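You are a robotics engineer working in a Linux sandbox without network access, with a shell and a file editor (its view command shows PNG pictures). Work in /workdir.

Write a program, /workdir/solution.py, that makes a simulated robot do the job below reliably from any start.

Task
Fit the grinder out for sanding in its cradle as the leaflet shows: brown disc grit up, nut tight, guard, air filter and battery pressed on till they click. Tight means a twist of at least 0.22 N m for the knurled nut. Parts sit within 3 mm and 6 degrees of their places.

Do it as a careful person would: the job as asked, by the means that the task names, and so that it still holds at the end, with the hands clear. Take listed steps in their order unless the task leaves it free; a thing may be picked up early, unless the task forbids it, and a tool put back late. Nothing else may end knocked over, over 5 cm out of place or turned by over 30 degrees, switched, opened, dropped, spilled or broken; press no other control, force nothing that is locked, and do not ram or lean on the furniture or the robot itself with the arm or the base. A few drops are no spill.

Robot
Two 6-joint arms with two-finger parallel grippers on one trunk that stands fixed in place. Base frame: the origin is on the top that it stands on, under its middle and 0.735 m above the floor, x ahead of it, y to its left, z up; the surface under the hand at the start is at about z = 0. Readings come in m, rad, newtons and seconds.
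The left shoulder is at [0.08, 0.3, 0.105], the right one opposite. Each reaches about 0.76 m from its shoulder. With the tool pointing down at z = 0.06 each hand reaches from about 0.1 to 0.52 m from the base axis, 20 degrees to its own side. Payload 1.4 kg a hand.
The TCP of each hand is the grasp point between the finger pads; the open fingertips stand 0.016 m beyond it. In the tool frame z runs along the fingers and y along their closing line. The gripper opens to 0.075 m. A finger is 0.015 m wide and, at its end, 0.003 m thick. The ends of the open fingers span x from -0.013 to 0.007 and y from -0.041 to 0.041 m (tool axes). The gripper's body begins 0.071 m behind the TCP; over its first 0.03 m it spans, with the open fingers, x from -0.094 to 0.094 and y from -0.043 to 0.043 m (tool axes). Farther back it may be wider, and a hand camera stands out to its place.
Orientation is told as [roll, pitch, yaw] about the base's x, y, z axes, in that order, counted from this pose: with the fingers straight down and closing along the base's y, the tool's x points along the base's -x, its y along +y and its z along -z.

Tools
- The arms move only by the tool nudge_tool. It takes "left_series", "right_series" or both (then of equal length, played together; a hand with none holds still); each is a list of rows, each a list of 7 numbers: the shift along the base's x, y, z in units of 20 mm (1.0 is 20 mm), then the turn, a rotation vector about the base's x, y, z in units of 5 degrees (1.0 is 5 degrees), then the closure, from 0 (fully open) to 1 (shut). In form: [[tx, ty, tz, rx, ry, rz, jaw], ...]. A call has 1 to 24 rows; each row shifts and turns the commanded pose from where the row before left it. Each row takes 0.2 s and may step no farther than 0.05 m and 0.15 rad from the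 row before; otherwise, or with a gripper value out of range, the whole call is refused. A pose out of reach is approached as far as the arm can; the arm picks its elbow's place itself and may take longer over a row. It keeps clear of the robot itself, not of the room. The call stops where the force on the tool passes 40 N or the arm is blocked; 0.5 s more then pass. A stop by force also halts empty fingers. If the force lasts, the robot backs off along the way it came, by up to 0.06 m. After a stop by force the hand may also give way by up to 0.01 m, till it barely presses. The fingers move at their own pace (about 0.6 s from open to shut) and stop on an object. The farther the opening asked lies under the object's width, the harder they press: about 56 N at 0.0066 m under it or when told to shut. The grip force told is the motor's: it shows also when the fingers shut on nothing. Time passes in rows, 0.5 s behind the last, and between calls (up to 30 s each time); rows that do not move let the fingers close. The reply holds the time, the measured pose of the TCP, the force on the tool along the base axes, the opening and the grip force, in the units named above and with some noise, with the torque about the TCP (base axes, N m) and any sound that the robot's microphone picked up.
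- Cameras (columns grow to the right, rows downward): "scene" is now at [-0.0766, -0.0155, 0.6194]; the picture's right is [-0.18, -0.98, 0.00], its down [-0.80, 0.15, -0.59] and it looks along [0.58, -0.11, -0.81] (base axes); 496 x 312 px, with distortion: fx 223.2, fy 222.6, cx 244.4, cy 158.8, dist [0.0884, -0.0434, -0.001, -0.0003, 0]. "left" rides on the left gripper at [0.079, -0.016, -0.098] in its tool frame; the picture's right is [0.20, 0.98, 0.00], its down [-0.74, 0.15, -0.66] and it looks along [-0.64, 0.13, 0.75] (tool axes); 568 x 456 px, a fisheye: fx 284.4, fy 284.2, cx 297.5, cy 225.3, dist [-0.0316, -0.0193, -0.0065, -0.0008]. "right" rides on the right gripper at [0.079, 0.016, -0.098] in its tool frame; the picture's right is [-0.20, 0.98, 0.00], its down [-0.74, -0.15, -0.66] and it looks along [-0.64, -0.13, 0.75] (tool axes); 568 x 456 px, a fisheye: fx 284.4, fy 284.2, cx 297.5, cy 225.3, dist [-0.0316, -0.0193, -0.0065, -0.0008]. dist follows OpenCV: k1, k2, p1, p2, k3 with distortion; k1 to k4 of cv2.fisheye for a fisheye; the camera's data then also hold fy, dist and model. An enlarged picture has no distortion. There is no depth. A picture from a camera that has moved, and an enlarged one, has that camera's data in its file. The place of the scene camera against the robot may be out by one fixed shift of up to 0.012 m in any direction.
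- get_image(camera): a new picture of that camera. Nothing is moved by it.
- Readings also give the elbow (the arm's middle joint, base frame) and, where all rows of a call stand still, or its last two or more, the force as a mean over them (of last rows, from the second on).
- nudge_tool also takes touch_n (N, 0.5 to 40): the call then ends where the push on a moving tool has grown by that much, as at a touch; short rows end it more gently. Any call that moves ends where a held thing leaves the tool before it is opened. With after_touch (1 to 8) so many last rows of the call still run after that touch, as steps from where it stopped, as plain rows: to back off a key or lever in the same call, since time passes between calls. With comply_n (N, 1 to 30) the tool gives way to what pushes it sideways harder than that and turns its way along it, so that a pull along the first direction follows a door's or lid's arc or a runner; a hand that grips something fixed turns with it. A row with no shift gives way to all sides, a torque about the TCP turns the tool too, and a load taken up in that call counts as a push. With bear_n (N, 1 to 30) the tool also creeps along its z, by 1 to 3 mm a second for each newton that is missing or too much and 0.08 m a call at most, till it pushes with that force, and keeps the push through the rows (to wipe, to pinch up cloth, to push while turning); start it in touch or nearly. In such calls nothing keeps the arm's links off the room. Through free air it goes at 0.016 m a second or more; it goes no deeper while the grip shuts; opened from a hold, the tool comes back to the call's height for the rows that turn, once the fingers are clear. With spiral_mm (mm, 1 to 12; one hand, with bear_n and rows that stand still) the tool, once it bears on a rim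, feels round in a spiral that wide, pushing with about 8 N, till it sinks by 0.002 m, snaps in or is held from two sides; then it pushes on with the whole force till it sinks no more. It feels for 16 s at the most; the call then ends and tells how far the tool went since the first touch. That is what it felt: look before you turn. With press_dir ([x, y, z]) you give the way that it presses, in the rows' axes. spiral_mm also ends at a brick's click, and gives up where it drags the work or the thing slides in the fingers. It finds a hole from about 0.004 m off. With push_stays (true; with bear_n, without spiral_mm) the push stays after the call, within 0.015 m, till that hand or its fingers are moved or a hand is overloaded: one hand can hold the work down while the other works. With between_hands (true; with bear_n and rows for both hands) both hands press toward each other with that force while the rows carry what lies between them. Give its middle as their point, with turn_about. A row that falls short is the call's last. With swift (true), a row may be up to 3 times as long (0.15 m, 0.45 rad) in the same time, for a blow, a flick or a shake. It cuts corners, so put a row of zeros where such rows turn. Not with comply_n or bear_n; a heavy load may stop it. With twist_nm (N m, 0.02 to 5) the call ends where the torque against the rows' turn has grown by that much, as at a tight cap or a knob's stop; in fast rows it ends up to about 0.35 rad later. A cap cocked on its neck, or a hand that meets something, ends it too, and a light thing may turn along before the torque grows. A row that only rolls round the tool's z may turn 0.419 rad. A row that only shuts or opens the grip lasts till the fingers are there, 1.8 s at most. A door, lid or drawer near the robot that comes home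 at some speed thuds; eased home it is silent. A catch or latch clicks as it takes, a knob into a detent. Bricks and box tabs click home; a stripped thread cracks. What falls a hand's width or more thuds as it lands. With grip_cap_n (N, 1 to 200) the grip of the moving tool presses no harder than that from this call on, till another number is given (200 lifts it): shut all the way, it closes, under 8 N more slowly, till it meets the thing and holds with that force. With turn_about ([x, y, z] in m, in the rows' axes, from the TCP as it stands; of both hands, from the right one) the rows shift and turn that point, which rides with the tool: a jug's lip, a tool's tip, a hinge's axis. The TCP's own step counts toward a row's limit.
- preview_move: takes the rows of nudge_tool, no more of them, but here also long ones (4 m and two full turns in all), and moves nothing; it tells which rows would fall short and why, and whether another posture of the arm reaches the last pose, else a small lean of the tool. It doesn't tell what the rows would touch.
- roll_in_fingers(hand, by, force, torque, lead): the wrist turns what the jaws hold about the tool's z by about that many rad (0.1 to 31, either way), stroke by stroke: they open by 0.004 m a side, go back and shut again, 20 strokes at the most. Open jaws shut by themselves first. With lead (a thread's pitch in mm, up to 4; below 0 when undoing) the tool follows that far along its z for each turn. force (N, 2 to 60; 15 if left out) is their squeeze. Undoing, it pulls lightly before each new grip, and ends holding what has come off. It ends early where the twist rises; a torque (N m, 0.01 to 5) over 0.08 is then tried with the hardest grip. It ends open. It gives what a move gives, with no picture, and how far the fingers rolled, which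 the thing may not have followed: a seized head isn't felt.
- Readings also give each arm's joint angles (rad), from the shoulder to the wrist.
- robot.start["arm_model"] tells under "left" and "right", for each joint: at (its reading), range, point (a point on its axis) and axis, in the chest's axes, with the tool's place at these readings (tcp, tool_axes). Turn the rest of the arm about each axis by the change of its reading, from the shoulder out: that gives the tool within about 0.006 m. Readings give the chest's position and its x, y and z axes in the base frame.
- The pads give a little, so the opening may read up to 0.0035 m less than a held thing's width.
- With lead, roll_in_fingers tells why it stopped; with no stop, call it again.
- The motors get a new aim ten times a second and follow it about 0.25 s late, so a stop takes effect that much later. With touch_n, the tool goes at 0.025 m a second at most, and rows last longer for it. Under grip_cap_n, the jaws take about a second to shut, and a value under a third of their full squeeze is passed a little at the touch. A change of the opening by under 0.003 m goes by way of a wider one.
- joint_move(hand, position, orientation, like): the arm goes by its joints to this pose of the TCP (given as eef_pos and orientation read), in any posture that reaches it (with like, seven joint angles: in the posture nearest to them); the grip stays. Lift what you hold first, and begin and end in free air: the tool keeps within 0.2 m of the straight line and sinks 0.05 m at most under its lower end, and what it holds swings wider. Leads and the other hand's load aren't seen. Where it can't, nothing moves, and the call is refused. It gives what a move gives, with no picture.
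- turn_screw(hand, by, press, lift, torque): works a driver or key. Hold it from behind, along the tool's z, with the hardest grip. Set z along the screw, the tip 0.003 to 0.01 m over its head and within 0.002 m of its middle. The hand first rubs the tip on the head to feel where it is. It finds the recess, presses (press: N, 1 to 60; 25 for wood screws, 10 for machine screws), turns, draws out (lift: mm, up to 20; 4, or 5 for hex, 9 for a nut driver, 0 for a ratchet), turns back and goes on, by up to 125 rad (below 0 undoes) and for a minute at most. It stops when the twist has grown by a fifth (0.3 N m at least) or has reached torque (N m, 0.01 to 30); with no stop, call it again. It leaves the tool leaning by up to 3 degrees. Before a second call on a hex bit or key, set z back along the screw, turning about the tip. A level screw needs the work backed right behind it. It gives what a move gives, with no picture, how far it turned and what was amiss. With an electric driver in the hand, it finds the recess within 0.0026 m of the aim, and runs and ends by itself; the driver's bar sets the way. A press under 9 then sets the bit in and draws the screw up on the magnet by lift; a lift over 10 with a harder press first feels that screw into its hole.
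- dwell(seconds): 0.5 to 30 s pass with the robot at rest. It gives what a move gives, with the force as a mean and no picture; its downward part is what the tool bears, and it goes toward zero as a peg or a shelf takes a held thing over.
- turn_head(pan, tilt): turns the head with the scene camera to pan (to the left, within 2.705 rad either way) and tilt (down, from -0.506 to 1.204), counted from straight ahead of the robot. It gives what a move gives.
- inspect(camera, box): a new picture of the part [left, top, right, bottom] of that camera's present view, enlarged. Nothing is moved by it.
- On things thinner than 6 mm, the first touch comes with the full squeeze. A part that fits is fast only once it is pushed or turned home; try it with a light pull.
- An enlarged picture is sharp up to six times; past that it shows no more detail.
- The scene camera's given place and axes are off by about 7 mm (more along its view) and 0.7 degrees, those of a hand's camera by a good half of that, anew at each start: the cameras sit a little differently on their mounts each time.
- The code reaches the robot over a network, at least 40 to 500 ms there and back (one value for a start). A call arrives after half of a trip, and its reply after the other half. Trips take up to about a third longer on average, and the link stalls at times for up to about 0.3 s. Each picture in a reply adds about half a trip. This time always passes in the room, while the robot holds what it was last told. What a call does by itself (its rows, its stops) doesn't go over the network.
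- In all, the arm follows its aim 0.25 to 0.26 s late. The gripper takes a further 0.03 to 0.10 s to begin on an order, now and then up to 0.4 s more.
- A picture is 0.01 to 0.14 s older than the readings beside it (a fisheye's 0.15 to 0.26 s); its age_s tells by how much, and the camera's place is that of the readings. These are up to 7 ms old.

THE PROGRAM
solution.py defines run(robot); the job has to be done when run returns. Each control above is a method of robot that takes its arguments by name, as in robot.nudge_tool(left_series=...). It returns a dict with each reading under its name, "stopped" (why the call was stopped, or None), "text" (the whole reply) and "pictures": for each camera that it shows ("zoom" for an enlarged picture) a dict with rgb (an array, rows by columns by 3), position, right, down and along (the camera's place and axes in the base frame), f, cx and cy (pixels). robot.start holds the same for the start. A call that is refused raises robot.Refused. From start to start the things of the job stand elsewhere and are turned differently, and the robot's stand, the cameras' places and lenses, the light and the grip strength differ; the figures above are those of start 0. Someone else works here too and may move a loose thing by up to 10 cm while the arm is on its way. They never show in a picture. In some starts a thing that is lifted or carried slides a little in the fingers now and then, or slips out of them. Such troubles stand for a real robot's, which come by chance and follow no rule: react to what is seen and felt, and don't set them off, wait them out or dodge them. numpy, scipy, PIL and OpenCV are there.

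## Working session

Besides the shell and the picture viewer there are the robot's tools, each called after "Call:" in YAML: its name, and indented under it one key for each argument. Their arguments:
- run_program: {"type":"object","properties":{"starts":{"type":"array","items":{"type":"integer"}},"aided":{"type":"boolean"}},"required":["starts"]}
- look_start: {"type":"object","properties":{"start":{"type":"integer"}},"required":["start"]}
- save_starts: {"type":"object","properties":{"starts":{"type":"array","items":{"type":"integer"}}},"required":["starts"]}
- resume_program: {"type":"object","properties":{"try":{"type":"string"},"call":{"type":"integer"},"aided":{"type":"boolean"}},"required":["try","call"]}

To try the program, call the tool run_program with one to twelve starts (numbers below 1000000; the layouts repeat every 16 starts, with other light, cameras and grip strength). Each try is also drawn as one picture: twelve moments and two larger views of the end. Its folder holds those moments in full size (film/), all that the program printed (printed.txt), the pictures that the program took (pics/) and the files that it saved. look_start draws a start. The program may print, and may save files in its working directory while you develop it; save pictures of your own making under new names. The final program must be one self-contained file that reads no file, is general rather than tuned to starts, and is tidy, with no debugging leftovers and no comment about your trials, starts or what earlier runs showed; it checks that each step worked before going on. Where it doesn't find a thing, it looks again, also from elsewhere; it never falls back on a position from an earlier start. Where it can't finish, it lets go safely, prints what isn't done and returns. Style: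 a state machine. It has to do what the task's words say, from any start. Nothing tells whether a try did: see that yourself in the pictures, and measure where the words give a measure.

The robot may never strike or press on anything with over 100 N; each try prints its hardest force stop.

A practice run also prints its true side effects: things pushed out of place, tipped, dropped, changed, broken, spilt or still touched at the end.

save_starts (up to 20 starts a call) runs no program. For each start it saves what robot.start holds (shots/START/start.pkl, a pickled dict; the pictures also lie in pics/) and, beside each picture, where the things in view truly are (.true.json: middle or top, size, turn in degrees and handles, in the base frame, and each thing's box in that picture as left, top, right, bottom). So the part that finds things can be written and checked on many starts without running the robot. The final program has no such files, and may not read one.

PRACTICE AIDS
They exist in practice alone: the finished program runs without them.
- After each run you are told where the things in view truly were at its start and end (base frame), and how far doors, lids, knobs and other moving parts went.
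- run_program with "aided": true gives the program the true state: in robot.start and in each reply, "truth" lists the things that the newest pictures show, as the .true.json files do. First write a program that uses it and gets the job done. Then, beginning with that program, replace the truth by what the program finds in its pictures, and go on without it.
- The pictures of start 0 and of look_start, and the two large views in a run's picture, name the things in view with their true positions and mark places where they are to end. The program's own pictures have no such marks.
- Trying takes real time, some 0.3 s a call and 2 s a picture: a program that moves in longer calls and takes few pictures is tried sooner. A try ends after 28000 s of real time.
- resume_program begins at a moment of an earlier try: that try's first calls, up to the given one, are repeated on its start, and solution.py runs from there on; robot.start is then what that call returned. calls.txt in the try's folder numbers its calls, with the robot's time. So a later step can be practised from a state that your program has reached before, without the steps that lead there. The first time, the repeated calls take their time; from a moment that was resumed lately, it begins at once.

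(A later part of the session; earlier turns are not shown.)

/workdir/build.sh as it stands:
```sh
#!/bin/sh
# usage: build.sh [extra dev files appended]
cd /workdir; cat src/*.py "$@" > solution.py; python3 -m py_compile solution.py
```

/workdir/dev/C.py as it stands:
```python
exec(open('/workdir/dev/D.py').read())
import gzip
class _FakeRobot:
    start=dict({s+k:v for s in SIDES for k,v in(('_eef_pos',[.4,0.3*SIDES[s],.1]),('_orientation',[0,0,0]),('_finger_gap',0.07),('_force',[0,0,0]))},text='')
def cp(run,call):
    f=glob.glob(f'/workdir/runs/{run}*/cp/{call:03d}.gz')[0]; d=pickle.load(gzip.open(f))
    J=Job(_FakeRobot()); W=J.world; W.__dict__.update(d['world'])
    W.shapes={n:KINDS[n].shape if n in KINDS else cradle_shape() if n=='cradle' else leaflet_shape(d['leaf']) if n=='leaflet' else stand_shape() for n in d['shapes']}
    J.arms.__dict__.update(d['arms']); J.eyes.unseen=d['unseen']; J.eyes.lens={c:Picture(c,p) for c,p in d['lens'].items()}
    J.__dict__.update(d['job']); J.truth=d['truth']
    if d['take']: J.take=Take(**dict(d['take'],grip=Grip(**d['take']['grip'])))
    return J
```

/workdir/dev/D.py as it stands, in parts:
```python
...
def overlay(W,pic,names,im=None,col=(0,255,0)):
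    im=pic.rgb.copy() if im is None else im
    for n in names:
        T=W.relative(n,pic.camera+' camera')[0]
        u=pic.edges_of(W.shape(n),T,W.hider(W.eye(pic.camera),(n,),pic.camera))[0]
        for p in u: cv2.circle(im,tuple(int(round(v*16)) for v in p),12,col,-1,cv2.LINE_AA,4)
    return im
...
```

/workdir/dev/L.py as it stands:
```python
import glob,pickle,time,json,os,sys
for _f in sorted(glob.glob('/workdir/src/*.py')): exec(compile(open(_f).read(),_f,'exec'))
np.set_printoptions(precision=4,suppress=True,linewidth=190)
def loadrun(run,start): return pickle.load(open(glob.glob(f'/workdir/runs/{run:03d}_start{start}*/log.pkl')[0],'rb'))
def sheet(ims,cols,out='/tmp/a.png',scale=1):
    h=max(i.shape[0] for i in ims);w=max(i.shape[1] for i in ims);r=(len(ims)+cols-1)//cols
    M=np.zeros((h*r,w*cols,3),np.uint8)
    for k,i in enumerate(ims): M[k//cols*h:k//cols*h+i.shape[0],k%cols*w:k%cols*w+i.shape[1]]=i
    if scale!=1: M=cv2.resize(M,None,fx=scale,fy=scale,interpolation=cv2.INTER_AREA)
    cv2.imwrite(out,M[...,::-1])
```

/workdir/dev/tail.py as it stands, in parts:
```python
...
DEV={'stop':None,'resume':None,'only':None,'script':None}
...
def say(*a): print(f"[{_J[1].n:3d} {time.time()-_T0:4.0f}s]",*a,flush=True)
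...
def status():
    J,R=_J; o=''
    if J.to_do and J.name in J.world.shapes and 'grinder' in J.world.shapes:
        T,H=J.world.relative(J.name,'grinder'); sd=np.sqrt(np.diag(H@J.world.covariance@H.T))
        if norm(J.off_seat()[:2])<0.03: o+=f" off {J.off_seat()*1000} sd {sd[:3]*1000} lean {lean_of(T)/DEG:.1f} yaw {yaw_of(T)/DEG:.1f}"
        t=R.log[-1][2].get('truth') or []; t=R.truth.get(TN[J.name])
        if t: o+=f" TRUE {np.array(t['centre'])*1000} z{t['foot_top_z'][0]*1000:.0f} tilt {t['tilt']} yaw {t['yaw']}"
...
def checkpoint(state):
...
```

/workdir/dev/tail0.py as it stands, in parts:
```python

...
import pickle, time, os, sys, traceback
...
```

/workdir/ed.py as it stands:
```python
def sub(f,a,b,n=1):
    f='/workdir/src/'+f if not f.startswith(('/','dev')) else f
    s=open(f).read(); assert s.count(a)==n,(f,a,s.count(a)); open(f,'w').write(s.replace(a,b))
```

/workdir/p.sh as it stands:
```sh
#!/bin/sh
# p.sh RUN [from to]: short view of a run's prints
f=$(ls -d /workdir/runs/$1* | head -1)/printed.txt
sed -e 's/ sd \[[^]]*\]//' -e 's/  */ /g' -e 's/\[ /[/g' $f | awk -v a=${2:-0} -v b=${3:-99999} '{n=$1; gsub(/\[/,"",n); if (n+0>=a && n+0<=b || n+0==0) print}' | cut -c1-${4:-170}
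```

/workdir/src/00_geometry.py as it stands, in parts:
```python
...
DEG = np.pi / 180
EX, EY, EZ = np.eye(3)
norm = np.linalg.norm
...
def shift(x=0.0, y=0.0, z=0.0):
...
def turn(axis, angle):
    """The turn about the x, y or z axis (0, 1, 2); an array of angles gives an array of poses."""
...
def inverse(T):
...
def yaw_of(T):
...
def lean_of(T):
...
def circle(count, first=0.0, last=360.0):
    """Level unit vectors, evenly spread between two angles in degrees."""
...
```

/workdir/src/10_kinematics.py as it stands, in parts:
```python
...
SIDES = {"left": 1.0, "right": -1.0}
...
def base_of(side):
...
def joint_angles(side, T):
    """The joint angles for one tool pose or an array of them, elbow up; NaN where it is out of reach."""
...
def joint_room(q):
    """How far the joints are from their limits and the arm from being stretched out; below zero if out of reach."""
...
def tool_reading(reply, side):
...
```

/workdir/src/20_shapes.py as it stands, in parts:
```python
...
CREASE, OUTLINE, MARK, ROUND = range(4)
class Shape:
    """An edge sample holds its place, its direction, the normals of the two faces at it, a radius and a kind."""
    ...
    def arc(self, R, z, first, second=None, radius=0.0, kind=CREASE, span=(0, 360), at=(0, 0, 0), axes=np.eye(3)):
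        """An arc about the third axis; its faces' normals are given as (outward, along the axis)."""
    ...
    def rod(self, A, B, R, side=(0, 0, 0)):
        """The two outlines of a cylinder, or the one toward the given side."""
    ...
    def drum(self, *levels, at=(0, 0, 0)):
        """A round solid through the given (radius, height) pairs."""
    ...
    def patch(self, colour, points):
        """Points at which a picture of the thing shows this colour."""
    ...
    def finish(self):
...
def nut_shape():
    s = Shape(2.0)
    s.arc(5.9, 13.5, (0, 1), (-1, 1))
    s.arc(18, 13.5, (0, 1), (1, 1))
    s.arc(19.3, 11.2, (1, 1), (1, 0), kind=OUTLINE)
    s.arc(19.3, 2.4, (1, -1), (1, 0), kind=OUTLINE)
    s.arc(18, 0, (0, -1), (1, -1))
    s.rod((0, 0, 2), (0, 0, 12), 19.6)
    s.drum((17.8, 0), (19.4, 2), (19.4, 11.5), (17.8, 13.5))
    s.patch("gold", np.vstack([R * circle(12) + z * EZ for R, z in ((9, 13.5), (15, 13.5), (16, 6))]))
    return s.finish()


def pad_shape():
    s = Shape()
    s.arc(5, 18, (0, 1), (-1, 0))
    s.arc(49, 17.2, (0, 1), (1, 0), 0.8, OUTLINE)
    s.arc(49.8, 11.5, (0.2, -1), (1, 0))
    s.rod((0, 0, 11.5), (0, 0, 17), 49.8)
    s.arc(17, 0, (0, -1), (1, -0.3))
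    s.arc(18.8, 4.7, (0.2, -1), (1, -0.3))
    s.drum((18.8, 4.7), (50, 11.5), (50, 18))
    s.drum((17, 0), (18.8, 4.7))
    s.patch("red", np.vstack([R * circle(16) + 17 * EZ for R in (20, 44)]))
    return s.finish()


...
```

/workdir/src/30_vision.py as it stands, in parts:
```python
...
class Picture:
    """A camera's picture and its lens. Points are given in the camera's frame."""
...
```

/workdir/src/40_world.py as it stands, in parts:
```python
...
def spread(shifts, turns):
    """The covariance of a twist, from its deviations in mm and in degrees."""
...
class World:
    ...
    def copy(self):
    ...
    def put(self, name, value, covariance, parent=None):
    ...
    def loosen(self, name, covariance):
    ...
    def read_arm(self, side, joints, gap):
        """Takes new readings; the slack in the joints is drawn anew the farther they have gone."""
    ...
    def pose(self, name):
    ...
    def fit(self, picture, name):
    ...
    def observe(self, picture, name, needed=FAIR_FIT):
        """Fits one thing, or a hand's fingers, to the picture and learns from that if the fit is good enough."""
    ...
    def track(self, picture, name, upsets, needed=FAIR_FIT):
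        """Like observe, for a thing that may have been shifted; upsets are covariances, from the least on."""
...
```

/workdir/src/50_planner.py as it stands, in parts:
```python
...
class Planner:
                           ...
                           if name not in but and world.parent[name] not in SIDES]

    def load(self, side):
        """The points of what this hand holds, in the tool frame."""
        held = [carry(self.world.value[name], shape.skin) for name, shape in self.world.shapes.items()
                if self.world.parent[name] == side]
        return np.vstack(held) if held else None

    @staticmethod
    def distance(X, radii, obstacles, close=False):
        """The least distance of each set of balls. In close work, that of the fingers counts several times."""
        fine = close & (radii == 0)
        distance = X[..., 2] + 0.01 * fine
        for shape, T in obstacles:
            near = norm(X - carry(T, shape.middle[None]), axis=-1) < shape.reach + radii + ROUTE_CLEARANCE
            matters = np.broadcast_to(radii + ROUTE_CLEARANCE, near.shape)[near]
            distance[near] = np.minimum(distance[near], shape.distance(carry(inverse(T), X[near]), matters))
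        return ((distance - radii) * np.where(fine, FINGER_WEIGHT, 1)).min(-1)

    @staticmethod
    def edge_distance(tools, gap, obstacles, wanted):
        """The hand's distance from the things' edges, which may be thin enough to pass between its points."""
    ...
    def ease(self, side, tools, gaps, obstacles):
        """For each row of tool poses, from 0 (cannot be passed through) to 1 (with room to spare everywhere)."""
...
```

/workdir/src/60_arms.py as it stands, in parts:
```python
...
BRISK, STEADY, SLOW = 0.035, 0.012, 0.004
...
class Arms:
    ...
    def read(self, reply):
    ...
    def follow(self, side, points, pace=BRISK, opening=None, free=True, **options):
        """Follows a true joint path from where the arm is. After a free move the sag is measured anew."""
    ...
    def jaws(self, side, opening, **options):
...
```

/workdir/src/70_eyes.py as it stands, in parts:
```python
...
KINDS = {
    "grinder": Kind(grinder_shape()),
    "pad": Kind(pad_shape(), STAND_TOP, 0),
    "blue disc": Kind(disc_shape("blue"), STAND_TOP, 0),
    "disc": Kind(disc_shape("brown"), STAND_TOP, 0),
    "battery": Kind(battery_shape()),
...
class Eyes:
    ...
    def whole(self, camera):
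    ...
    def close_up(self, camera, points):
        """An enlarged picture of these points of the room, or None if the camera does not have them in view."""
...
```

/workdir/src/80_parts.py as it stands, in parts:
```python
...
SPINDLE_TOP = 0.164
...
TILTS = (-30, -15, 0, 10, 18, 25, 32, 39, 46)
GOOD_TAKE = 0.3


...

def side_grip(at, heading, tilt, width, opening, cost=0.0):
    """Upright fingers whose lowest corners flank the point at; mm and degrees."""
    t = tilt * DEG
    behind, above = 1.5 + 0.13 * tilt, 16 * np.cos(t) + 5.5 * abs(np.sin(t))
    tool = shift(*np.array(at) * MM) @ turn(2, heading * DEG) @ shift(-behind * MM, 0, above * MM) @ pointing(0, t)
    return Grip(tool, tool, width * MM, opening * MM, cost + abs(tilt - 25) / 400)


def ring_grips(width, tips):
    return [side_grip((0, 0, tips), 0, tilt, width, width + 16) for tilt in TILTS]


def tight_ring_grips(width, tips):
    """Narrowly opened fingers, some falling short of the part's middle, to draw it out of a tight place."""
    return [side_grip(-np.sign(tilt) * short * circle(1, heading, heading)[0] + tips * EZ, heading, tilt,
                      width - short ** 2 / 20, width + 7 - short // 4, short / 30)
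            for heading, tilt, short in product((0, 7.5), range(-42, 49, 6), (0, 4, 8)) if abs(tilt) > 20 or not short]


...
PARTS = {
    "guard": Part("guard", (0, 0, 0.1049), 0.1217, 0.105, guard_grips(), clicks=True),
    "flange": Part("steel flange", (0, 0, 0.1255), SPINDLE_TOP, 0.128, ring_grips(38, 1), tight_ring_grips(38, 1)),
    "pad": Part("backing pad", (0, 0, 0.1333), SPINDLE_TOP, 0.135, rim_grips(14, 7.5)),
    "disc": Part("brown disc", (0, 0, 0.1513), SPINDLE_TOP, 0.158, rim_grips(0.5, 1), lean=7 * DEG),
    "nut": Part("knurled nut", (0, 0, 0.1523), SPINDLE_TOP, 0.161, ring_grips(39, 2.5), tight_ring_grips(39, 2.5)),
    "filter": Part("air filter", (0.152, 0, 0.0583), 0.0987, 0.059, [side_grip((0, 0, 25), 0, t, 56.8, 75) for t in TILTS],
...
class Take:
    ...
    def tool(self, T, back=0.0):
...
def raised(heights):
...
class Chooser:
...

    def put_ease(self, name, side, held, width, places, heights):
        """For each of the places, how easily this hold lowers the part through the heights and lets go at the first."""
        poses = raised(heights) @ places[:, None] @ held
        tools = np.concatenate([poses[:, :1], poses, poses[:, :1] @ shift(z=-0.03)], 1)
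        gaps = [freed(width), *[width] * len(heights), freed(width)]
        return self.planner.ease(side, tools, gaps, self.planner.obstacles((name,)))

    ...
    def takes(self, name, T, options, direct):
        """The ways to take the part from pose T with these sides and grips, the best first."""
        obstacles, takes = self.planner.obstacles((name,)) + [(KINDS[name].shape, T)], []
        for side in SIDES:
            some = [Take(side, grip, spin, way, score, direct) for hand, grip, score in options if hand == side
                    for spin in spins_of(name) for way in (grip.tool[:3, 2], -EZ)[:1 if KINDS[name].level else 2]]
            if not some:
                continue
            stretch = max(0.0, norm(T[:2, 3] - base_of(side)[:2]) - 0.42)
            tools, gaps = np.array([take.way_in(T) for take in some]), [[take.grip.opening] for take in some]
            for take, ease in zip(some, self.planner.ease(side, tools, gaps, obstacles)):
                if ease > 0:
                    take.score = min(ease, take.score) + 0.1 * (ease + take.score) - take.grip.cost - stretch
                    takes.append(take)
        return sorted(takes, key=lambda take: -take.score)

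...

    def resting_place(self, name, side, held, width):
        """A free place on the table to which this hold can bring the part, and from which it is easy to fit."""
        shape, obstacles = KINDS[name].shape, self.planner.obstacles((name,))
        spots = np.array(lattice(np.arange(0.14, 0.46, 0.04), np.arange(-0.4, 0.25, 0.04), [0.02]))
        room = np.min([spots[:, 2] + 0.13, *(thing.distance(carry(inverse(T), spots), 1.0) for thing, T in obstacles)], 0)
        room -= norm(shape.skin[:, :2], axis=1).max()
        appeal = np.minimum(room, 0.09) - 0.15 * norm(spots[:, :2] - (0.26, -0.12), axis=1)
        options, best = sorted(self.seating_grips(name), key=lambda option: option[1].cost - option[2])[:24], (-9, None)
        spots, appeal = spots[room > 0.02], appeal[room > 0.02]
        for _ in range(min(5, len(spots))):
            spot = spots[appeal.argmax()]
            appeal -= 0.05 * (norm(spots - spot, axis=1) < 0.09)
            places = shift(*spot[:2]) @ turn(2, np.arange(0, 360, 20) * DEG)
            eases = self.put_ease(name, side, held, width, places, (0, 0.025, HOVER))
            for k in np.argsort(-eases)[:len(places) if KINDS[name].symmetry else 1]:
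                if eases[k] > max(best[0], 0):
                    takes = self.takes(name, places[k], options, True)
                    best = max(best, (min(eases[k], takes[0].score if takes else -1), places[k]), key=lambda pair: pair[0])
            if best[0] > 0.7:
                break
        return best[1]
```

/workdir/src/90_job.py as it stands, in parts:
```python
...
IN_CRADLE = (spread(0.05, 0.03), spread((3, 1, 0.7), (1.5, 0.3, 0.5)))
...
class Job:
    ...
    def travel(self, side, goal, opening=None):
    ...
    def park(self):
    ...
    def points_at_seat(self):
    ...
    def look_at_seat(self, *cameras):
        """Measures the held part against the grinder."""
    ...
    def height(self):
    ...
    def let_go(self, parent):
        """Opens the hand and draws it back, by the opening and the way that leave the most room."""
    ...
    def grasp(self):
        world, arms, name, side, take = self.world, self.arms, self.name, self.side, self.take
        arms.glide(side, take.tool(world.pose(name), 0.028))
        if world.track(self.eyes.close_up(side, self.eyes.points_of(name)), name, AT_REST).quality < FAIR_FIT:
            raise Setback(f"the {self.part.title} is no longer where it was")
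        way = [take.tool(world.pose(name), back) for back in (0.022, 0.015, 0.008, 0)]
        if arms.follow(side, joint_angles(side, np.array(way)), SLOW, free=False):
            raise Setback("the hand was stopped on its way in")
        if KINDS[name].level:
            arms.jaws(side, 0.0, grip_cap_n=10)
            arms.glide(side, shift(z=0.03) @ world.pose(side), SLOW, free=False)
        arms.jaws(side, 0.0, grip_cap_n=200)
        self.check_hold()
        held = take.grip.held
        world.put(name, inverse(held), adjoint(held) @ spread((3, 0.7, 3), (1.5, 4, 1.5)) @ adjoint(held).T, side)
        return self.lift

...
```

View /tmp/a.png

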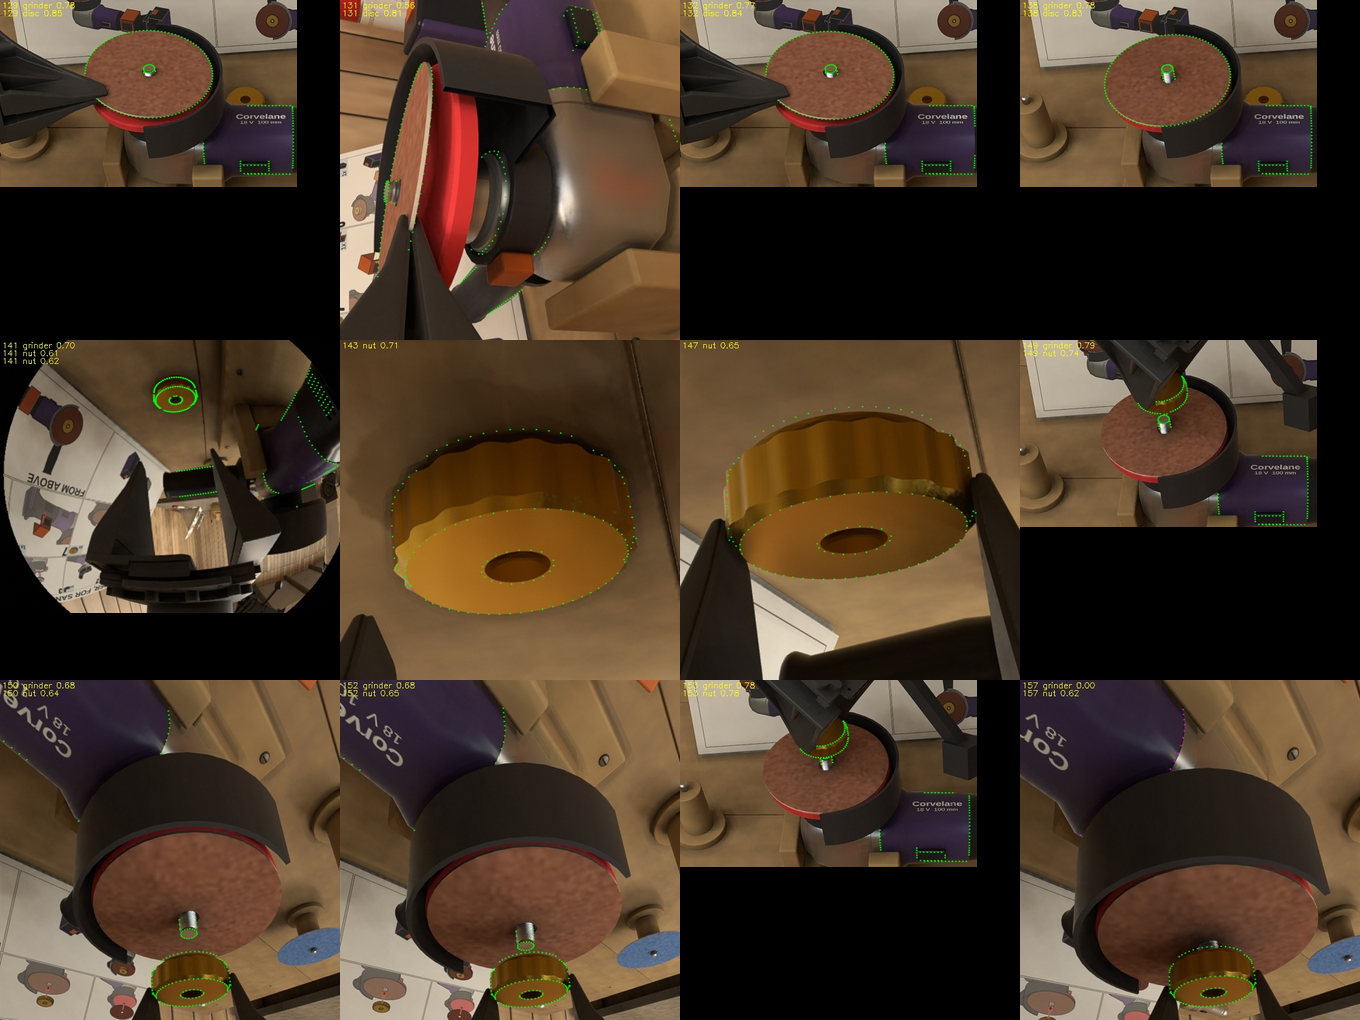

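```bash
cd /workdir; cat > /tmp/s.py <<'EOF'
def script(J,state):
    A,W,side=J.arms,J.world,J.side
    G=W.pose('grinder'); held=inverse(W.value['nut']); a0=yaw_of(J.spin)
    def tools(h,angles): return G@shift(z=h)@turn(2,np.asarray(angles))@held
    an=a0+np.arange(-90,91,2)*DEG; ok=joint_room(joint_angles(side,tools(0.164,an)))>0.08; lo,hi=an[ok].min(),an[ok].max(); say('range',lo/DEG,a0/DEG,hi/DEG)
    def st(m): say(m,status(),A.reply[side+'_wrist_torque'],J.eyes.robot.truth['brown sanding disc']['yaw'])
    A.follow(side,joint_angles(side,tools(0.160,[a0])),SLOW,free=False); st('down')
    A.follow(side,joint_angles(side,tools(0.160,np.linspace(a0,hi,8))),0.02,free=False); st('ccw')
    for k in range(3):
        A.follow(side,joint_angles(side,tools(0.160,np.linspace(hi,lo,16))),0.02,free=False); st('cw')
        J.look_at_seat('scene')
        A.jaws(side,0.050); st('open')
        A.follow(side,joint_angles(side,tools(0.162,np.linspace(lo,hi,16))),0.035,free=True); st('back')
        J.eyes.whole(side)
        A.jaws(side,0.0,grip_cap_n=12); st('shut')
DEV['script']=script
EOF
./go.py -r 017 157 -f /tmp/s.py
```

```text
/workdir/runs/017_start2
```

Call:
resume_program:
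  try: "017_start2"
  call: 157
  aided: true

```text
start 2: the program crashed; ended at 393 s after 4 calls; force stops 0; side effects: ag nut is still touched; picture: runs/018_start2/film.png
truly, at the start (base frame, m): steel flange middle [0.266, -0.083, 0.004], turned -161.0 degrees; red backing pad middle [0.28, 0.24, 0.069], turned -90.0 degrees; brown sanding disc middle [0.42, 0.24, 0.061], turned -90.0 degrees; black guard middle [0.259, -0.251, 0.027], turned -76.0 degrees; knurled nut middle [0.465, 0.019, 0.007], turned 35.0 degrees; orange air filter middle [0.257, 0.081, 0.022], turned 110.0 degrees; battery pack middle [0.512, -0.233, 0.05], turned 68.0 degrees; blue sanding disc middle [0.36, 0.37, 0.061], turned -90.0 degrees; cordless grinder middle [0.411, -0.006, 0.096], turned -90.0 degrees; torch middle [0.67, 0.44, 0.022], turned -102.0 degrees; lid middle [0.67, -0.47, 0.153], turned -80.0 degrees; penetrating oil can middle [0.67, -0.47, 0.081], turned -80.0 degrees; leaflet middle [0.636, 0.059, 0.133], turned -85.0 degrees
truly, at the end (base frame, m): red backing pad middle [0.36, 0.091, 0.143], turned -87.0 degrees; brown sanding disc middle [0.36, 0.091, 0.153], turned -149.0 degrees; black guard middle [0.36, 0.08, 0.132], turned -90.0 degrees; knurled nut middle [0.36, 0.091, 0.169], turned 4.0 degrees; orange air filter middle [0.257, 0.081, 0.022], turned 110.0 degrees; battery pack middle [0.512, -0.233, 0.05], turned 68.0 degrees; cordless grinder middle [0.41, -0.005, 0.096], turned -90.0 degrees; leaflet middle [0.636, 0.059, 0.133], turned -85.0 degrees; blue sanding disc middle [0.36, 0.37, 0.061], turned -90.0 degrees
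[157  163s] range 106.00000000000001 150.0 180.0
[158  173s] down  off [ 1.3  -0.66 13.23] sd [0.99 1.4  1.16] lean 0.3 yaw 149.8 TRUE [360.  90. 169.] z162 tilt 0 yaw 15.0 gap 37.6 F [6.8 6.9 6.4] [-0.01, 0.38, 0.05] -150.0
[159  181s]   PLAY stopped in row 8 (right hand): the held thing left the tool; the commanded pose is now the measured one ['stopped in row 8 (right hand): the held thing left the tool; the commanded pose is now the measured one']
[159  181s] ccw  off [ 2.93  2.66 20.6 ] sd [1.17 1.6  1.27] lean 1.4 yaw 168.8 TRUE [360.  91. 169.] z162 tilt 0 yaw 4.0 gap 0.3 F [5.8 6.8 5.2] [-0.05, 0.06, 0.09] -149.0
[161  196s] cw  off [-0.16  0.47 15.39] sd [1.4  1.57 1.31] lean 2.5 yaw 104.4 TRUE [360.  91. 169.] z162 tilt 0 yaw 4.0 gap 0.3 F [-3.2 -8.2 -6.7] [0.04, -0.04, 0.12] -149.0
Traceback (most recent call last):
  File "solution.py", line 1973, in run
    if DEV['script']: state=DEV['script'](J,state)
                            ~~~~~~~~~~~~~^^^^^^^^^
  File "solution.py", line 1994, in script
    J.look_at_seat('scene')
    ~~~~~~~~~~~~~~^^^^^^^^^
  File "solution.py", line 1940, in f
    r=f0(s,*a,**k); show(s,a,k,r); return r
  File "solution.py", line 1716, in look_at_seat
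    self.check_hold()
    ~~~~~~~~~~~~~~~^^
  File "solution.py", line 1707, in check_hold
    raise Setback(f"the {self.part.title} is not in the hand")
<run_path>.Setback: the knurled nut is not in the hand
```

```bash
cd /workdir; ./p.sh 018 0 999 200 | grep -v 'grinder q' | head -14
```

```text
[157 163s] range 106.00000000000001 150.0 180.0
[158 173s] down off [1.3 -0.66 13.23] lean 0.3 yaw 149.8 TRUE [360. 90. 169.] z162 tilt 0 yaw 15.0 gap 37.6 F [6.8 6.9 6.4] [-0.01, 0.38, 0.05] -150.0
[159 181s] PLAY stopped in row 8 (right hand): the held thing left the tool; the commanded pose is now the measured one ['stopped in row 8 (right hand): the held thing left the tool; the commanded pos
[159 181s] ccw off [2.93 2.66 20.6 ] lean 1.4 yaw 168.8 TRUE [360. 91. 169.] z162 tilt 0 yaw 4.0 gap 0.3 F [5.8 6.8 5.2] [-0.05, 0.06, 0.09] -149.0
[161 196s] cw off [-0.16 0.47 15.39] lean 2.5 yaw 104.4 TRUE [360. 91. 169.] z162 tilt 0 yaw 4.0 gap 0.3 F [-3.2 -8.2 -6.7] [0.04, -0.04, 0.12] -149.0
Traceback (most recent call last):
 File "solution.py", line 1973, in run
 if DEV['script']: state=DEV['script'](J,state)
 ~~~~~~~~~~~~~^^^^^^^^^
 File "solution.py", line 1994, in script
```

```bash
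cd /workdir; ls runs/018_start2/film runs/018_start2/pics; python3 - <<'EOF'
exec(open('/workdir/dev/L.py').read())
L=loadrun(18,2)
for n,k,d in L:
    print(n,len(k.get('right_series',[])),d.get('right_eef_pos'),d.get('right_orientation'),d.get('right_finger_gap'),d.get('right_gripper_force'),[ (t['centre'],t['yaw'],t['size'] if 'size' in t else t) for t in d.get('truth') or [] if 'nut' in t['name']])
print([t for t in L[-1][2]['truth'] if 'nut' in t['name'] or 'grinder' in t['name']])
EOF
```

```text
runs/018_start2/film:
00_253s.png
01_268s.png
02_268s.png
03_284s.png
04_299s.png
05_320s.png
06_320s.png
07_340s.png
08_360s.png
09_380s.png
10_380s.png
11_393s.png

runs/018_start2/pics:
199_zoom.json
199_zoom.png
start 0 [0.3586, 0.087, 0.1952] [-0.042, -0.569, 1.098] 0.0376 56.2 [([0.36, 0.09, 0.169], 15.0, [0.04, 0.04, 0.014])]
nudge_tool 8 [0.3585, 0.0869, 0.1951] [-0.047, -0.576, 1.103] 0.0376 56.1 [([0.36, 0.09, 0.169], 15.0, [0.04, 0.04, 0.014])]
nudge_tool 12 [0.3635, 0.0848, 0.2018] [-0.068, -0.585, 1.447] 0.0003 27.4 [([0.36, 0.091, 0.169], 4.0, [0.04, 0.04, 0.014])]
nudge_tool 24 [0.3551, 0.0897, 0.1974] [0.016, -0.586, 0.354] 0.0003 28.3 [([0.36, 0.091, 0.169], 4.0, [0.04, 0.04, 0.014])]
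nudge_tool 3 [0.355, 0.0902, 0.197] [0.019, -0.586, 0.278] 0.0003 28.1 [([0.36, 0.091, 0.169], 4.0, [0.04, 0.04, 0.014])]
[{'name': 'knurled nut', 'centre': [0.36, 0.091, 0.169], 'size': [0.04, 0.04, 0.014], 'yaw': 4.0, 'tilt': 0, 'foot_top_z': [0.162, 0.176]}, {'name': 'cordless grinder', 'centre': [0.41, -0.005, 0.096], 'size': [0.254, 0.167, 0.136], 'yaw': -90.0, 'tilt': 0, 'foot_top_z': [0.028, 0.164]}]
```

```bash
cd /workdir; cat > /tmp/t.py <<'EOF'
exec(open('/workdir/dev/C.py').read())
L=loadrun(17,2); J=cp('017',147); W=J.world
pic=Picture('right',L[147-106][2]['pictures']['zoom']); a=overlay(W,pic,['nut','right'])
print(inverse(W.value['nut']), J.take.grip.held)
J=cp('015',54); W=J.world; L=loadrun(15,2); pic=Picture('right',L[54-31][2]['pictures']['zoom']); b=overlay(W,pic,['flange','right'])
print(inverse(W.value['flange']), J.take.spin@J.take.grip.held)
sheet([a,b],2,scale=1.2)
EOF
python3 /tmp/t.py
```

```text
[[-0.8524  0.0016  0.5229 -0.0064]
 [-0.0028  1.     -0.0076 -0.0002]
 [-0.5229 -0.008  -0.8523  0.0231]
 [ 0.      0.      0.      1.    ]] [[-0.848   0.      0.5299 -0.0057]
 [ 0.      1.      0.      0.    ]
 [-0.5299  0.     -0.848   0.019 ]
 [ 0.      0.      0.      1.    ]]
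[[-0.8387  0.0038  0.5446 -0.0043]
 [ 0.014   0.9998  0.0146 -0.0006]
 [-0.5444  0.0199 -0.8386  0.0195]
 [ 0.      0.      0.      1.    ]] [[-0.848   0.      0.5299 -0.0057]
 [ 0.      1.      0.      0.    ]
 [-0.5299  0.     -0.848   0.0175]
 [ 0.      0.      0.      1.    ]]
```

View /tmp/a.png

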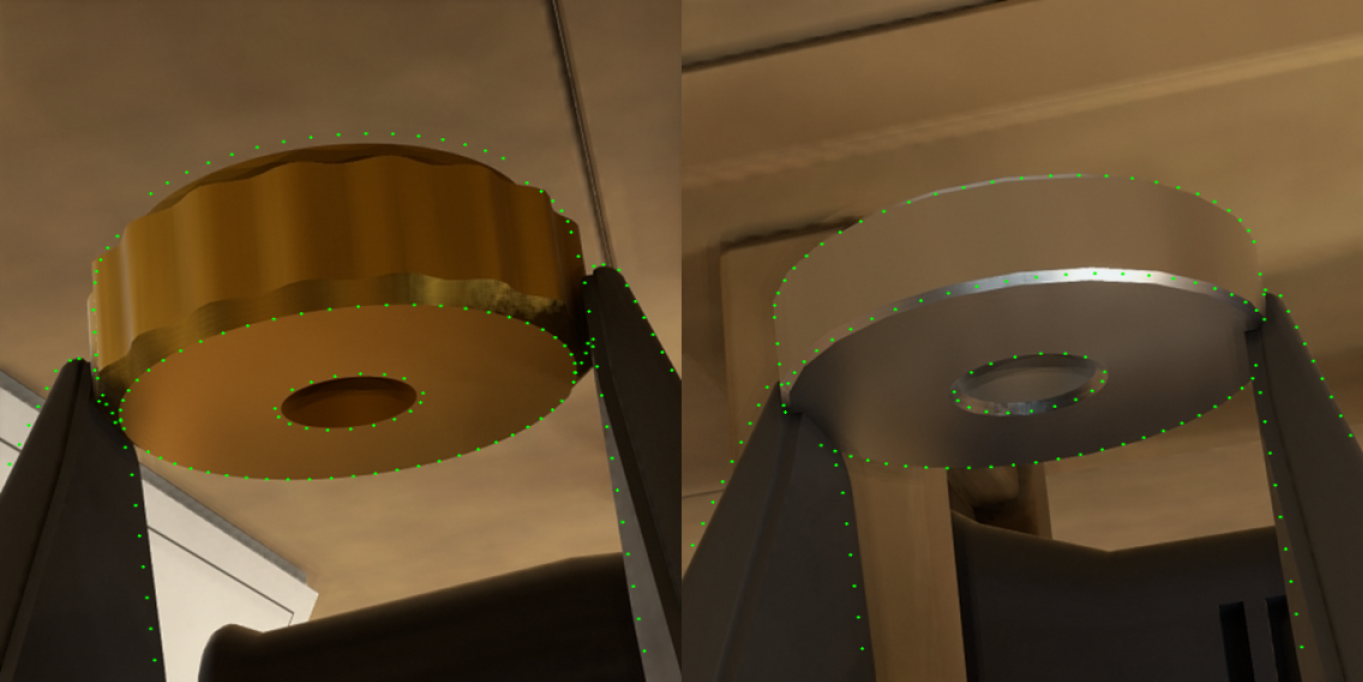

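```bash
cd /workdir; cat > /tmp/t.py <<'EOF'
exec(open('/workdir/dev/C.py').read())
L=loadrun(17,2)
def P(c,cam): d=L[c-106][2]['pictures']; return Picture(cam,d.get('zoom') or d[cam])
cases=[(cp('017',147).world,P(147,'right')),(cp('017',150).world,P(150,'right')),(cp('017',150).world,P(149,'scene')),(cp('017',157).world,P(157,'right'))]
W=cp('017',141).world; cases.append((W,P(141,'right')))
W=cp('017',141).world; d=L[142-106][2]; W.read_arm('right',joint_angles('right',tool_reading(d,'right')),d['right_finger_gap']); cases.append((W,P(143,'right')))
def mk(hole,Rt,Rs,z1,z2,Rb,Rr):
    s = Shape(2.0); H=14
    s.arc(hole, H, (0, 1), (-1, 0)); s.arc(Rt, H, (0, 1), (1, 1))
    s.arc(Rs, z2, (1, 1), (1, 0), kind=OUTLINE); s.arc(Rs, z1, (1, -1), (1, 0), kind=OUTLINE); s.arc(Rb, 0, (0, -1), (1, -0.6))
    s.rod((0, 0, z1), (0, 0, z2), Rr); s.drum((Rb-.2, 0), (Rs, z1), (Rs, z2), (Rt-.2, H)); return s.finish()
def q(p):
    s=mk(*p); o=[]
    for W,pic in cases:
        V=W.copy(); V.shapes['nut']=s; V.loosen('nut',spread(0.7,0.5)); V.observe(pic,'nut',0); o.append(V.fit(pic,'nut')[0].quality)
    return np.array(o)
p=np.array([5.4,18,19.3,2.4,11.5,17,19.8]); b=q(p); print(b)
for st in (0.5,0.25):
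  for it in range(2):
    for j in range(7):
        for s in (st,-st):
            c=p.copy(); c[j]+=s; r=q(c)
            if r.mean()>b.mean()+0.001: p,b=c,r; break
  print(p,b)
W,pic=cases[0]; W.shapes['nut']=mk(*p); W.loosen('nut',spread(1,1)); W.observe(pic,'nut'); a=overlay(W,pic,['nut'])
W,pic=cases[-1]; W.shapes['nut']=mk(*p); W.loosen('nut',spread(1,1)); W.observe(pic,'nut'); sheet([a[100:420],overlay(W,pic,['nut'])[120:440]],2)
EOF
python3 /tmp/t.py
```

```text
[0.6693 0.6511 0.7827 0.6331 0.6789 0.7864]
[ 5.4 18.5 19.3  2.9 11.5 16.5 19.8] [0.8065 0.8066 0.7425 0.7836 0.7071 0.7542]
[ 5.4  18.5  19.55  2.9  11.5  16.5  19.8 ] [0.8092 0.8175 0.7577 0.801  0.7088 0.7495]
```

View /tmp/a.png

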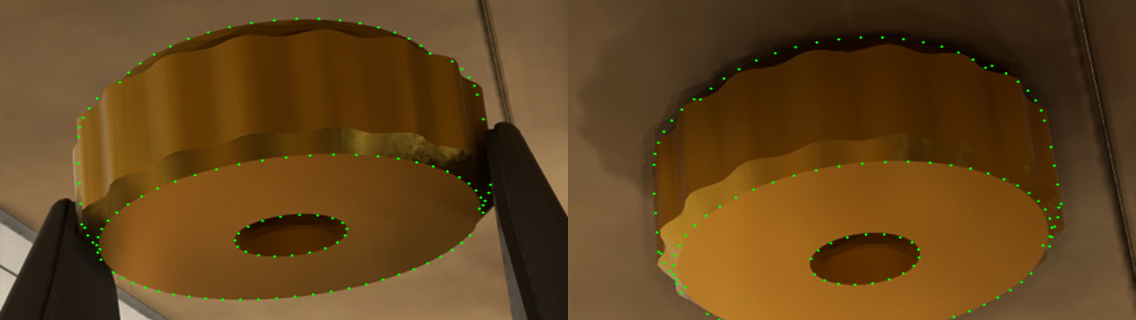

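```bash
cd /workdir; python3 - <<'EOF'
from ed import sub
s=open('src/20_shapes.py').read(); a=s.index('    s.arc(5.9, 13.5'); b=s.index('def pad_shape')
s=s[:a]+'''    s.arc(5.4, 14, (0, 1), (-1, 0))
    s.arc(18.5, 14, (0, 1), (1, 1))
    s.arc(19.5, 11.5, (1, 1), (1, 0), kind=OUTLINE)
    s.arc(19.5, 2.9, (1, -1), (1, 0), kind=OUTLINE)
    s.arc(16.5, 0, (0, -1), (1, -0.6))
    s.rod((0, 0, 2.9), (0, 0, 11.5), 19.8)
    s.drum((16.3, 0), (19.5, 2.9), (19.5, 11.5), (18.3, 14))
    s.patch("gold", np.vstack([R * circle(12) + z * EZ for R, z in ((9, 14), (15, 14), (16, 6))]))
    return s.finish()


'''+s[b:]
open('src/20_shapes.py','w').write(s)
sub('80_parts.py','''def ring_grips(width, tips):
    return [side_grip((0, 0, tips), 0, tilt, width, width + 16) for tilt in TILTS]


def tight_ring_grips(width, tips):''','''def ring_grips(width):
    return [side_grip((0, 0, 0), 0, tilt, width, width + 16) for tilt in TILTS]


def tight_ring_grips(width):''')
sub('80_parts.py',' + tips * EZ, heading',', heading')
sub('80_parts.py','ring_grips(38, 1), tight_ring_grips(38, 1)','ring_grips(38), tight_ring_grips(38)')
sub('80_parts.py','0.161, ring_grips(39, 2.5), tight_ring_grips(39, 2.5)','0.161, ring_grips(40), tight_ring_grips(40)')
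sub('80_parts.py','''    def resting_place(''','''    def stroke(self):
        """The side, the grip and the falling angles about the spindle that give the nut its longest easy turn."""
        angles, obstacles, options = -np.arange(0, 720, 5) * DEG, self.planner.obstacles(("nut", "disc", "pad")), []
        places = self.world.pose("grinder") @ turn(2, angles[:72, None]) @ raised((PARTS["nut"].seat[2], SPINDLE_TOP))
        for side, grip in product(SIDES, PARTS["nut"].grips):
            easy = np.tile(self.planner.ease(side, places @ grip.tool, grip.opening, obstacles) > 0.2, 2)
            for run in np.split(np.arange(len(easy)), np.flatnonzero(~easy)):
                run = run[1:STROKE_STEPS]
                options.append((len(run) / STROKE_STEPS - 4 * grip.cost - 2 * self.stretch(side, places[0, 0]), side, grip, run))
        _, side, grip, run = max((option for option in options if len(option[3]) > 8), key=lambda option: option[0])
        return side, grip, angles[run]

    def resting_place(''')
sub('80_parts.py','''            stretch = max(0.0, norm(T[:2, 3] - base_of(side)[:2]) - 0.42)
''','')
sub('80_parts.py',' - take.grip.cost - stretch',' - take.grip.cost - self.stretch(side, T)')
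sub('80_parts.py','''    def put_ease(''','''    @staticmethod
    def stretch(side, T):
        """An arm that reaches far is a less exact one."""
        return max(0.0, norm(T[:2, 3] - base_of(side)[:2]) - 0.42)

    def put_ease(''')
sub('80_parts.py','GOOD_TAKE = 0.3','GOOD_TAKE = 0.3\nSTROKE_STEPS = 36')
sub('90_job.py','for back in (0.022, 0.015, 0.008, 0)]','for back in (0.022, 0.015, 0.008, 0 if KINDS[name].level else -0.003)]')
EOF
cat > /tmp/s.py <<'EOF'
def script(J,state):
    A,W=J.arms,J.world; R=J.eyes.robot
    J.let_go('grinder'); W.put('nut',shift(z=0.162),spread(1,2),'grinder'); J.park()
    def look():
        p=J.eyes.close_up('scene',J.points_at_seat()); W.track(p,'grinder',IN_CRADLE); W.observe(p,'disc'); W.loosen('nut',spread((.3,.3,1.5),1)); W.observe(p,'nut')
    look()
    side,grip,an=J.chooser.stroke(); say(side,describe(grip),an[[0,-1]]/DEG)
    def Q(h,angles): return joint_angles(side,W.pose('grinder')@shift(z=h)@turn(2,np.asarray(angles))@grip.tool)
    def st(m):
        T=inverse(W.pose('grinder'))@W.pose(side)@inverse(grip.tool); t=R.truth['knurled nut']
        say(m,'hand',T[:3,3]*1000,f'yaw {yaw_of(T)/DEG:.1f} lean {lean_of(T)/DEG:.1f} gap {W.gap[side]*1000:.1f} nut',np.array(t['centre'])*1000,t['yaw'],t['tilt'],'disc',R.truth['brown sanding disc']['yaw'],A.reply[side+'_wrist_torque'][2],A.reply[side+'_gripper_force'])
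    J.travel(side,Q(0.185,an[len(an)//2]),0.056)
    p=J.eyes.close_up(side,J.points_at_seat()); W.observe(p,'disc'); W.observe(p,'nut')
    A.follow(side,np.vstack([Q(0.170,an[len(an)//2::-1]),Q(0.166,an[:1])]),0.03); st('hi')
    p=J.eyes.close_up(side,J.points_at_seat()); W.observe(p,'disc'); W.observe(p,'nut'); st('seen')
    for k in range(4):
        h=J.height()-0.001
        if k==0: A.follow(side,Q(h,an[:1]),SLOW); st('down')
        A.jaws(side,0.0,grip_cap_n=12); st('shut')
        A.follow(side,Q(h-0.002,an),0.035,free=False); st('cw')
        A.jaws(side,0.056); st('open')
        A.follow(side,np.vstack([Q(h+0.002,an[::-1][:-3]),Q(h,an[:1])]),0.035); st('back')
        look(); say(J.height())
    checkpoint('verify')
def describe(g): return np.arccos(-g.tool[2,2])/DEG
DEV['script']=script
EOF
./go.py -r 017 157 -f /tmp/s.py
```

```text
/workdir/runs/017_start2
```

Call:
resume_program:
  try: "017_start2"
  call: 157
  aided: true

```text
start 2: the program ran to its end; ended at 475 s after 31 calls; force stops 0; side effects: none; picture: runs/019_start2/film.png
truly, at the start (base frame, m): steel flange middle [0.266, -0.083, 0.004], turned -161.0 degrees; red backing pad middle [0.28, 0.24, 0.069], turned -90.0 degrees; brown sanding disc middle [0.42, 0.24, 0.061], turned -90.0 degrees; black guard middle [0.259, -0.251, 0.027], turned -76.0 degrees; knurled nut middle [0.465, 0.019, 0.007], turned 35.0 degrees; orange air filter middle [0.257, 0.081, 0.022], turned 110.0 degrees; battery pack middle [0.512, -0.233, 0.05], turned 68.0 degrees; blue sanding disc middle [0.36, 0.37, 0.061], turned -90.0 degrees; cordless grinder middle [0.411, -0.006, 0.096], turned -90.0 degrees; torch middle [0.67, 0.44, 0.022], turned -102.0 degrees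; lid middle [0.67, -0.47, 0.153], turned -80.0 degrees; penetrating oil can middle [0.67, -0.47, 0.081], turned -80.0 degrees; leaflet middle [0.636, 0.059, 0.133], turned -85.0 degrees
truly, at the end (base frame, m): red backing pad middle [0.361, 0.09, 0.143], turned -86.0 degrees; brown sanding disc middle [0.361, 0.09, 0.153], turned -149.0 degrees; black guard middle [0.36, 0.079, 0.132], turned -90.0 degrees; knurled nut middle [0.36, 0.09, 0.167], turned -107.0 degrees; orange air filter middle [0.257, 0.081, 0.022], turned 110.0 degrees; battery pack middle [0.512, -0.233, 0.05], turned 68.0 degrees; cordless grinder middle [0.411, -0.006, 0.096], turned -90.0 degrees; leaflet middle [0.636, 0.059, 0.133], turned -85.0 degrees; blue sanding disc middle [0.36, 0.37, 0.061], turned -90.0 degrees; lid middle [0.67, -0.47, 0.153], turned -80.0 degrees
0.15] [-0.05 -0.05 -0.03]
[173   84s]     observe scene nut q0.76 n122 d [ 0.02  0.22 -0.92] [-0.49 -0.23 -0.01]
[173   84s] 0.1607404688762915
[174   90s] shut hand [  0.58  -1.99 159.53] yaw 115.4 lean 0.1 gap 38.6 nut [360.  90. 168.] -106.0 0 disc -150.0 0.0 15.4
[175  110s] cw hand [ -2.92   1.01 158.8 ] yaw -3.6 lean 0.5 gap 38.6 nut [361.  90. 168.] 134.0 0 disc -150.0 0.11 15.7
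[176  112s] open hand [ -2.32   0.65 158.32] yaw -4.3 lean 0.4 gap 55.8 nut [360.  90. 168.] 134.0 0 disc -150.0 0.05 0.0
[177  116s] back hand [ -0.03  -0.29 160.07] yaw 115.0 lean 0.3 gap 55.8 nut [360.  90. 168.] 134.0 0 disc -150.0 -0.06 0.0
[178  117s]     track scene grinder q0.81 n76 d [-0.11 -0.08 -0.05] [-0.01  0.    0.04]
[178  117s]     observe scene disc q0.78 n43 d [ 0.03  0.08 -0.08] [-0.04 -0.06 -0.02]
[178  117s]     observe scene nut q0.78 n129 d [-0.07  0.24 -0.7 ] [-0.1  -0.18 -0.04]
[178  117s] 0.16007780385411888
[179  121s] shut hand [ -0.05  -0.33 159.65] yaw 115.9 lean 0.3 gap 38.8 nut [360.  90. 168.] 133.0 0 disc -150.0 -0.03 16.3
[180  139s] cw hand [ -1.07   0.87 158.78] yaw -3.6 lean 0.2 gap 38.5 nut [360.  90. 167.] 13.0 0 disc -150.0 0.09 15.2
[181  144s] open hand [ -0.53   0.56 159.29] yaw -3.9 lean 0.3 gap 55.6 nut [360.  90. 167.] 14.0 0 disc -150.0 -0.02 0.0
[182  148s] back hand [  0.48   0.71 159.55] yaw 115.0 lean 0.0 gap 55.6 nut [360.  90. 167.] 14.0 0 disc -150.0 -0.08 0.1
[183  149s]     track scene grinder q0.82 n75 d [-0.08 -0.08 -0.05] [-0.01 -0.    0.04]
[183  149s]     observe scene disc q0.79 n44 d [ 0.04  0.08 -0.06] [-0.02 -0.04 -0.02]
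[183  150s]     observe scene nut q0.78 n129 d [-0.04  0.28 -0.79] [-0.09 -0.05 -0.02]
[183  150s] 0.15930947594736553
[184  152s] shut hand [ -0.15   0.33 158.95] yaw 115.8 lean 0.4 gap 39.2 nut [360.  90. 167.] 14.0 0 disc -150.0 -0.09 7.6
[185  162s] cw hand [ -0.2    0.85 157.83] yaw -3.7 lean 0.3 gap 39.1 nut [360.  90. 167.] -107.0 0 disc -150.0 0.11 10.6
[186  165s] open hand [  0.34   0.44 158.24] yaw -4.1 lean 0.4 gap 55.6 nut [360.  90. 167.] -107.0 0 disc -150.0 0.01 0.1
[187  173s] back hand [ -0.69   0.3  157.99] yaw 115.2 lean 0.0 gap 55.6 nut [360.  90. 167.] -107.0 0 disc -149.0 -0.06 0.1
[188  174s]     track scene grinder q0.81 n76 d [-0.02 -0.05 -0.03] [ 0.   -0.    0.04]
[188  175s]     observe scene disc q0.77 n42 d [ 0.1   0.1  -0.07] [-0.02 -0.02 -0.02]
[188  175s]     observe scene nut q0.78 n125 d [-0.02  0.3  -0.66] [ 0.11  0.04 -0.07]
[188  175s] 0.15865412923639727
```

```bash
cd /workdir; ./p.sh 019 0 999 200 | grep -v 'grinder q\|disc q' | head -24
```

```text
[163 21s] observe scene nut q0.77 n132 d [-0.78 0.33 -1.85] [-2.73 -0.48 0.04]
[163 22s] left 25.000000000000004 [-245. -365.]
[165 35s] observe left nut q0.68 n126 d [0.42 -1.33 1.58] [0.61 -0.02 0.01]
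[166 40s] hi hand [0.81 0.48 169.58] yaw 114.8 lean 1.1 gap 55.7 nut [360. 90. 169.] 15.0 0 disc -150.0 -0.06 0.0
[167 44s] observe left nut q0.69 n119 d [-0.12 -0.15 0.17] [-0.08 -0.35 0.11]
[167 44s] seen hand [1.2 0.34 167.96] yaw 114.8 lean 0.9 gap 55.7 nut [360. 90. 169.] 15.0 0 disc -150.0 -0.06 0.0
[168 46s] down hand [-1.61 0.06 158.07] yaw 115.5 lean 0.5 gap 55.7 nut [360. 90. 169.] 15.0 0 disc -150.0 -0.04 0.0
[169 50s] shut hand [-1.98 0.58 156.96] yaw 115.5 lean 0.7 gap 39.1 nut [360. 90. 169.] 15.0 0 disc -150.0 -0.01 15.8
[170 72s] cw hand [-1.39 0.99 157.65] yaw -4.3 lean 0.4 gap 38.8 nut [360. 90. 168.] -105.0 0 disc -150.0 0.09 15.2
[171 74s] open hand [-1.43 -0.46 157.78] yaw -5.1 lean 0.3 gap 55.9 nut [360. 90. 168.] -106.0 0 disc -150.0 0.06 0.1
[172 82s] back hand [-0.42 -2.4 159.4 ] yaw 114.4 lean 0.5 gap 55.9 nut [360. 90. 168.] -106.0 0 disc -150.0 -0.06 0.0
[173 84s] observe scene nut q0.76 n122 d [0.02 0.22 -0.92] [-0.49 -0.23 -0.01]
[173 84s] 0.1607404688762915
[174 90s] shut hand [0.58 -1.99 159.53] yaw 115.4 lean 0.1 gap 38.6 nut [360. 90. 168.] -106.0 0 disc -150.0 0.0 15.4
[175 110s] cw hand [-2.92 1.01 158.8 ] yaw -3.6 lean 0.5 gap 38.6 nut [361. 90. 168.] 134.0 0 disc -150.0 0.11 15.7
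[176 112s] open hand [-2.32 0.65 158.32] yaw -4.3 lean 0.4 gap 55.8 nut [360. 90. 168.] 134.0 0 disc -150.0 0.05 0.0
[177 116s] back hand [-0.03 -0.29 160.07] yaw 115.0 lean 0.3 gap 55.8 nut [360. 90. 168.] 134.0 0 disc -150.0 -0.06 0.0
[178 117s] observe scene nut q0.78 n129 d [-0.07 0.24 -0.7 ] [-0.1 -0.18 -0.04]
[178 117s] 0.16007780385411888
[179 121s] shut hand [-0.05 -0.33 159.65] yaw 115.9 lean 0.3 gap 38.8 nut [360. 90. 168.] 133.0 0 disc -150.0 -0.03 16.3
[180 139s] cw hand [-1.07 0.87 158.78] yaw -3.6 lean 0.2 gap 38.5 nut [360. 90. 167.] 13.0 0 disc -150.0 0.09 15.2
[181 144s] open hand [-0.53 0.56 159.29] yaw -3.9 lean 0.3 gap 55.6 nut [360. 90. 167.] 14.0 0 disc -150.0 -0.02 0.0
[182 148s] back hand [0.48 0.71 159.55] yaw 115.0 lean 0.0 gap 55.6 nut [360. 90. 167.] 14.0 0 disc -150.0 -0.08 0.1
[183 150s] observe scene nut q0.78 n129 d [-0.04 0.28 -0.79] [-0.09 -0.05 -0.02]
```

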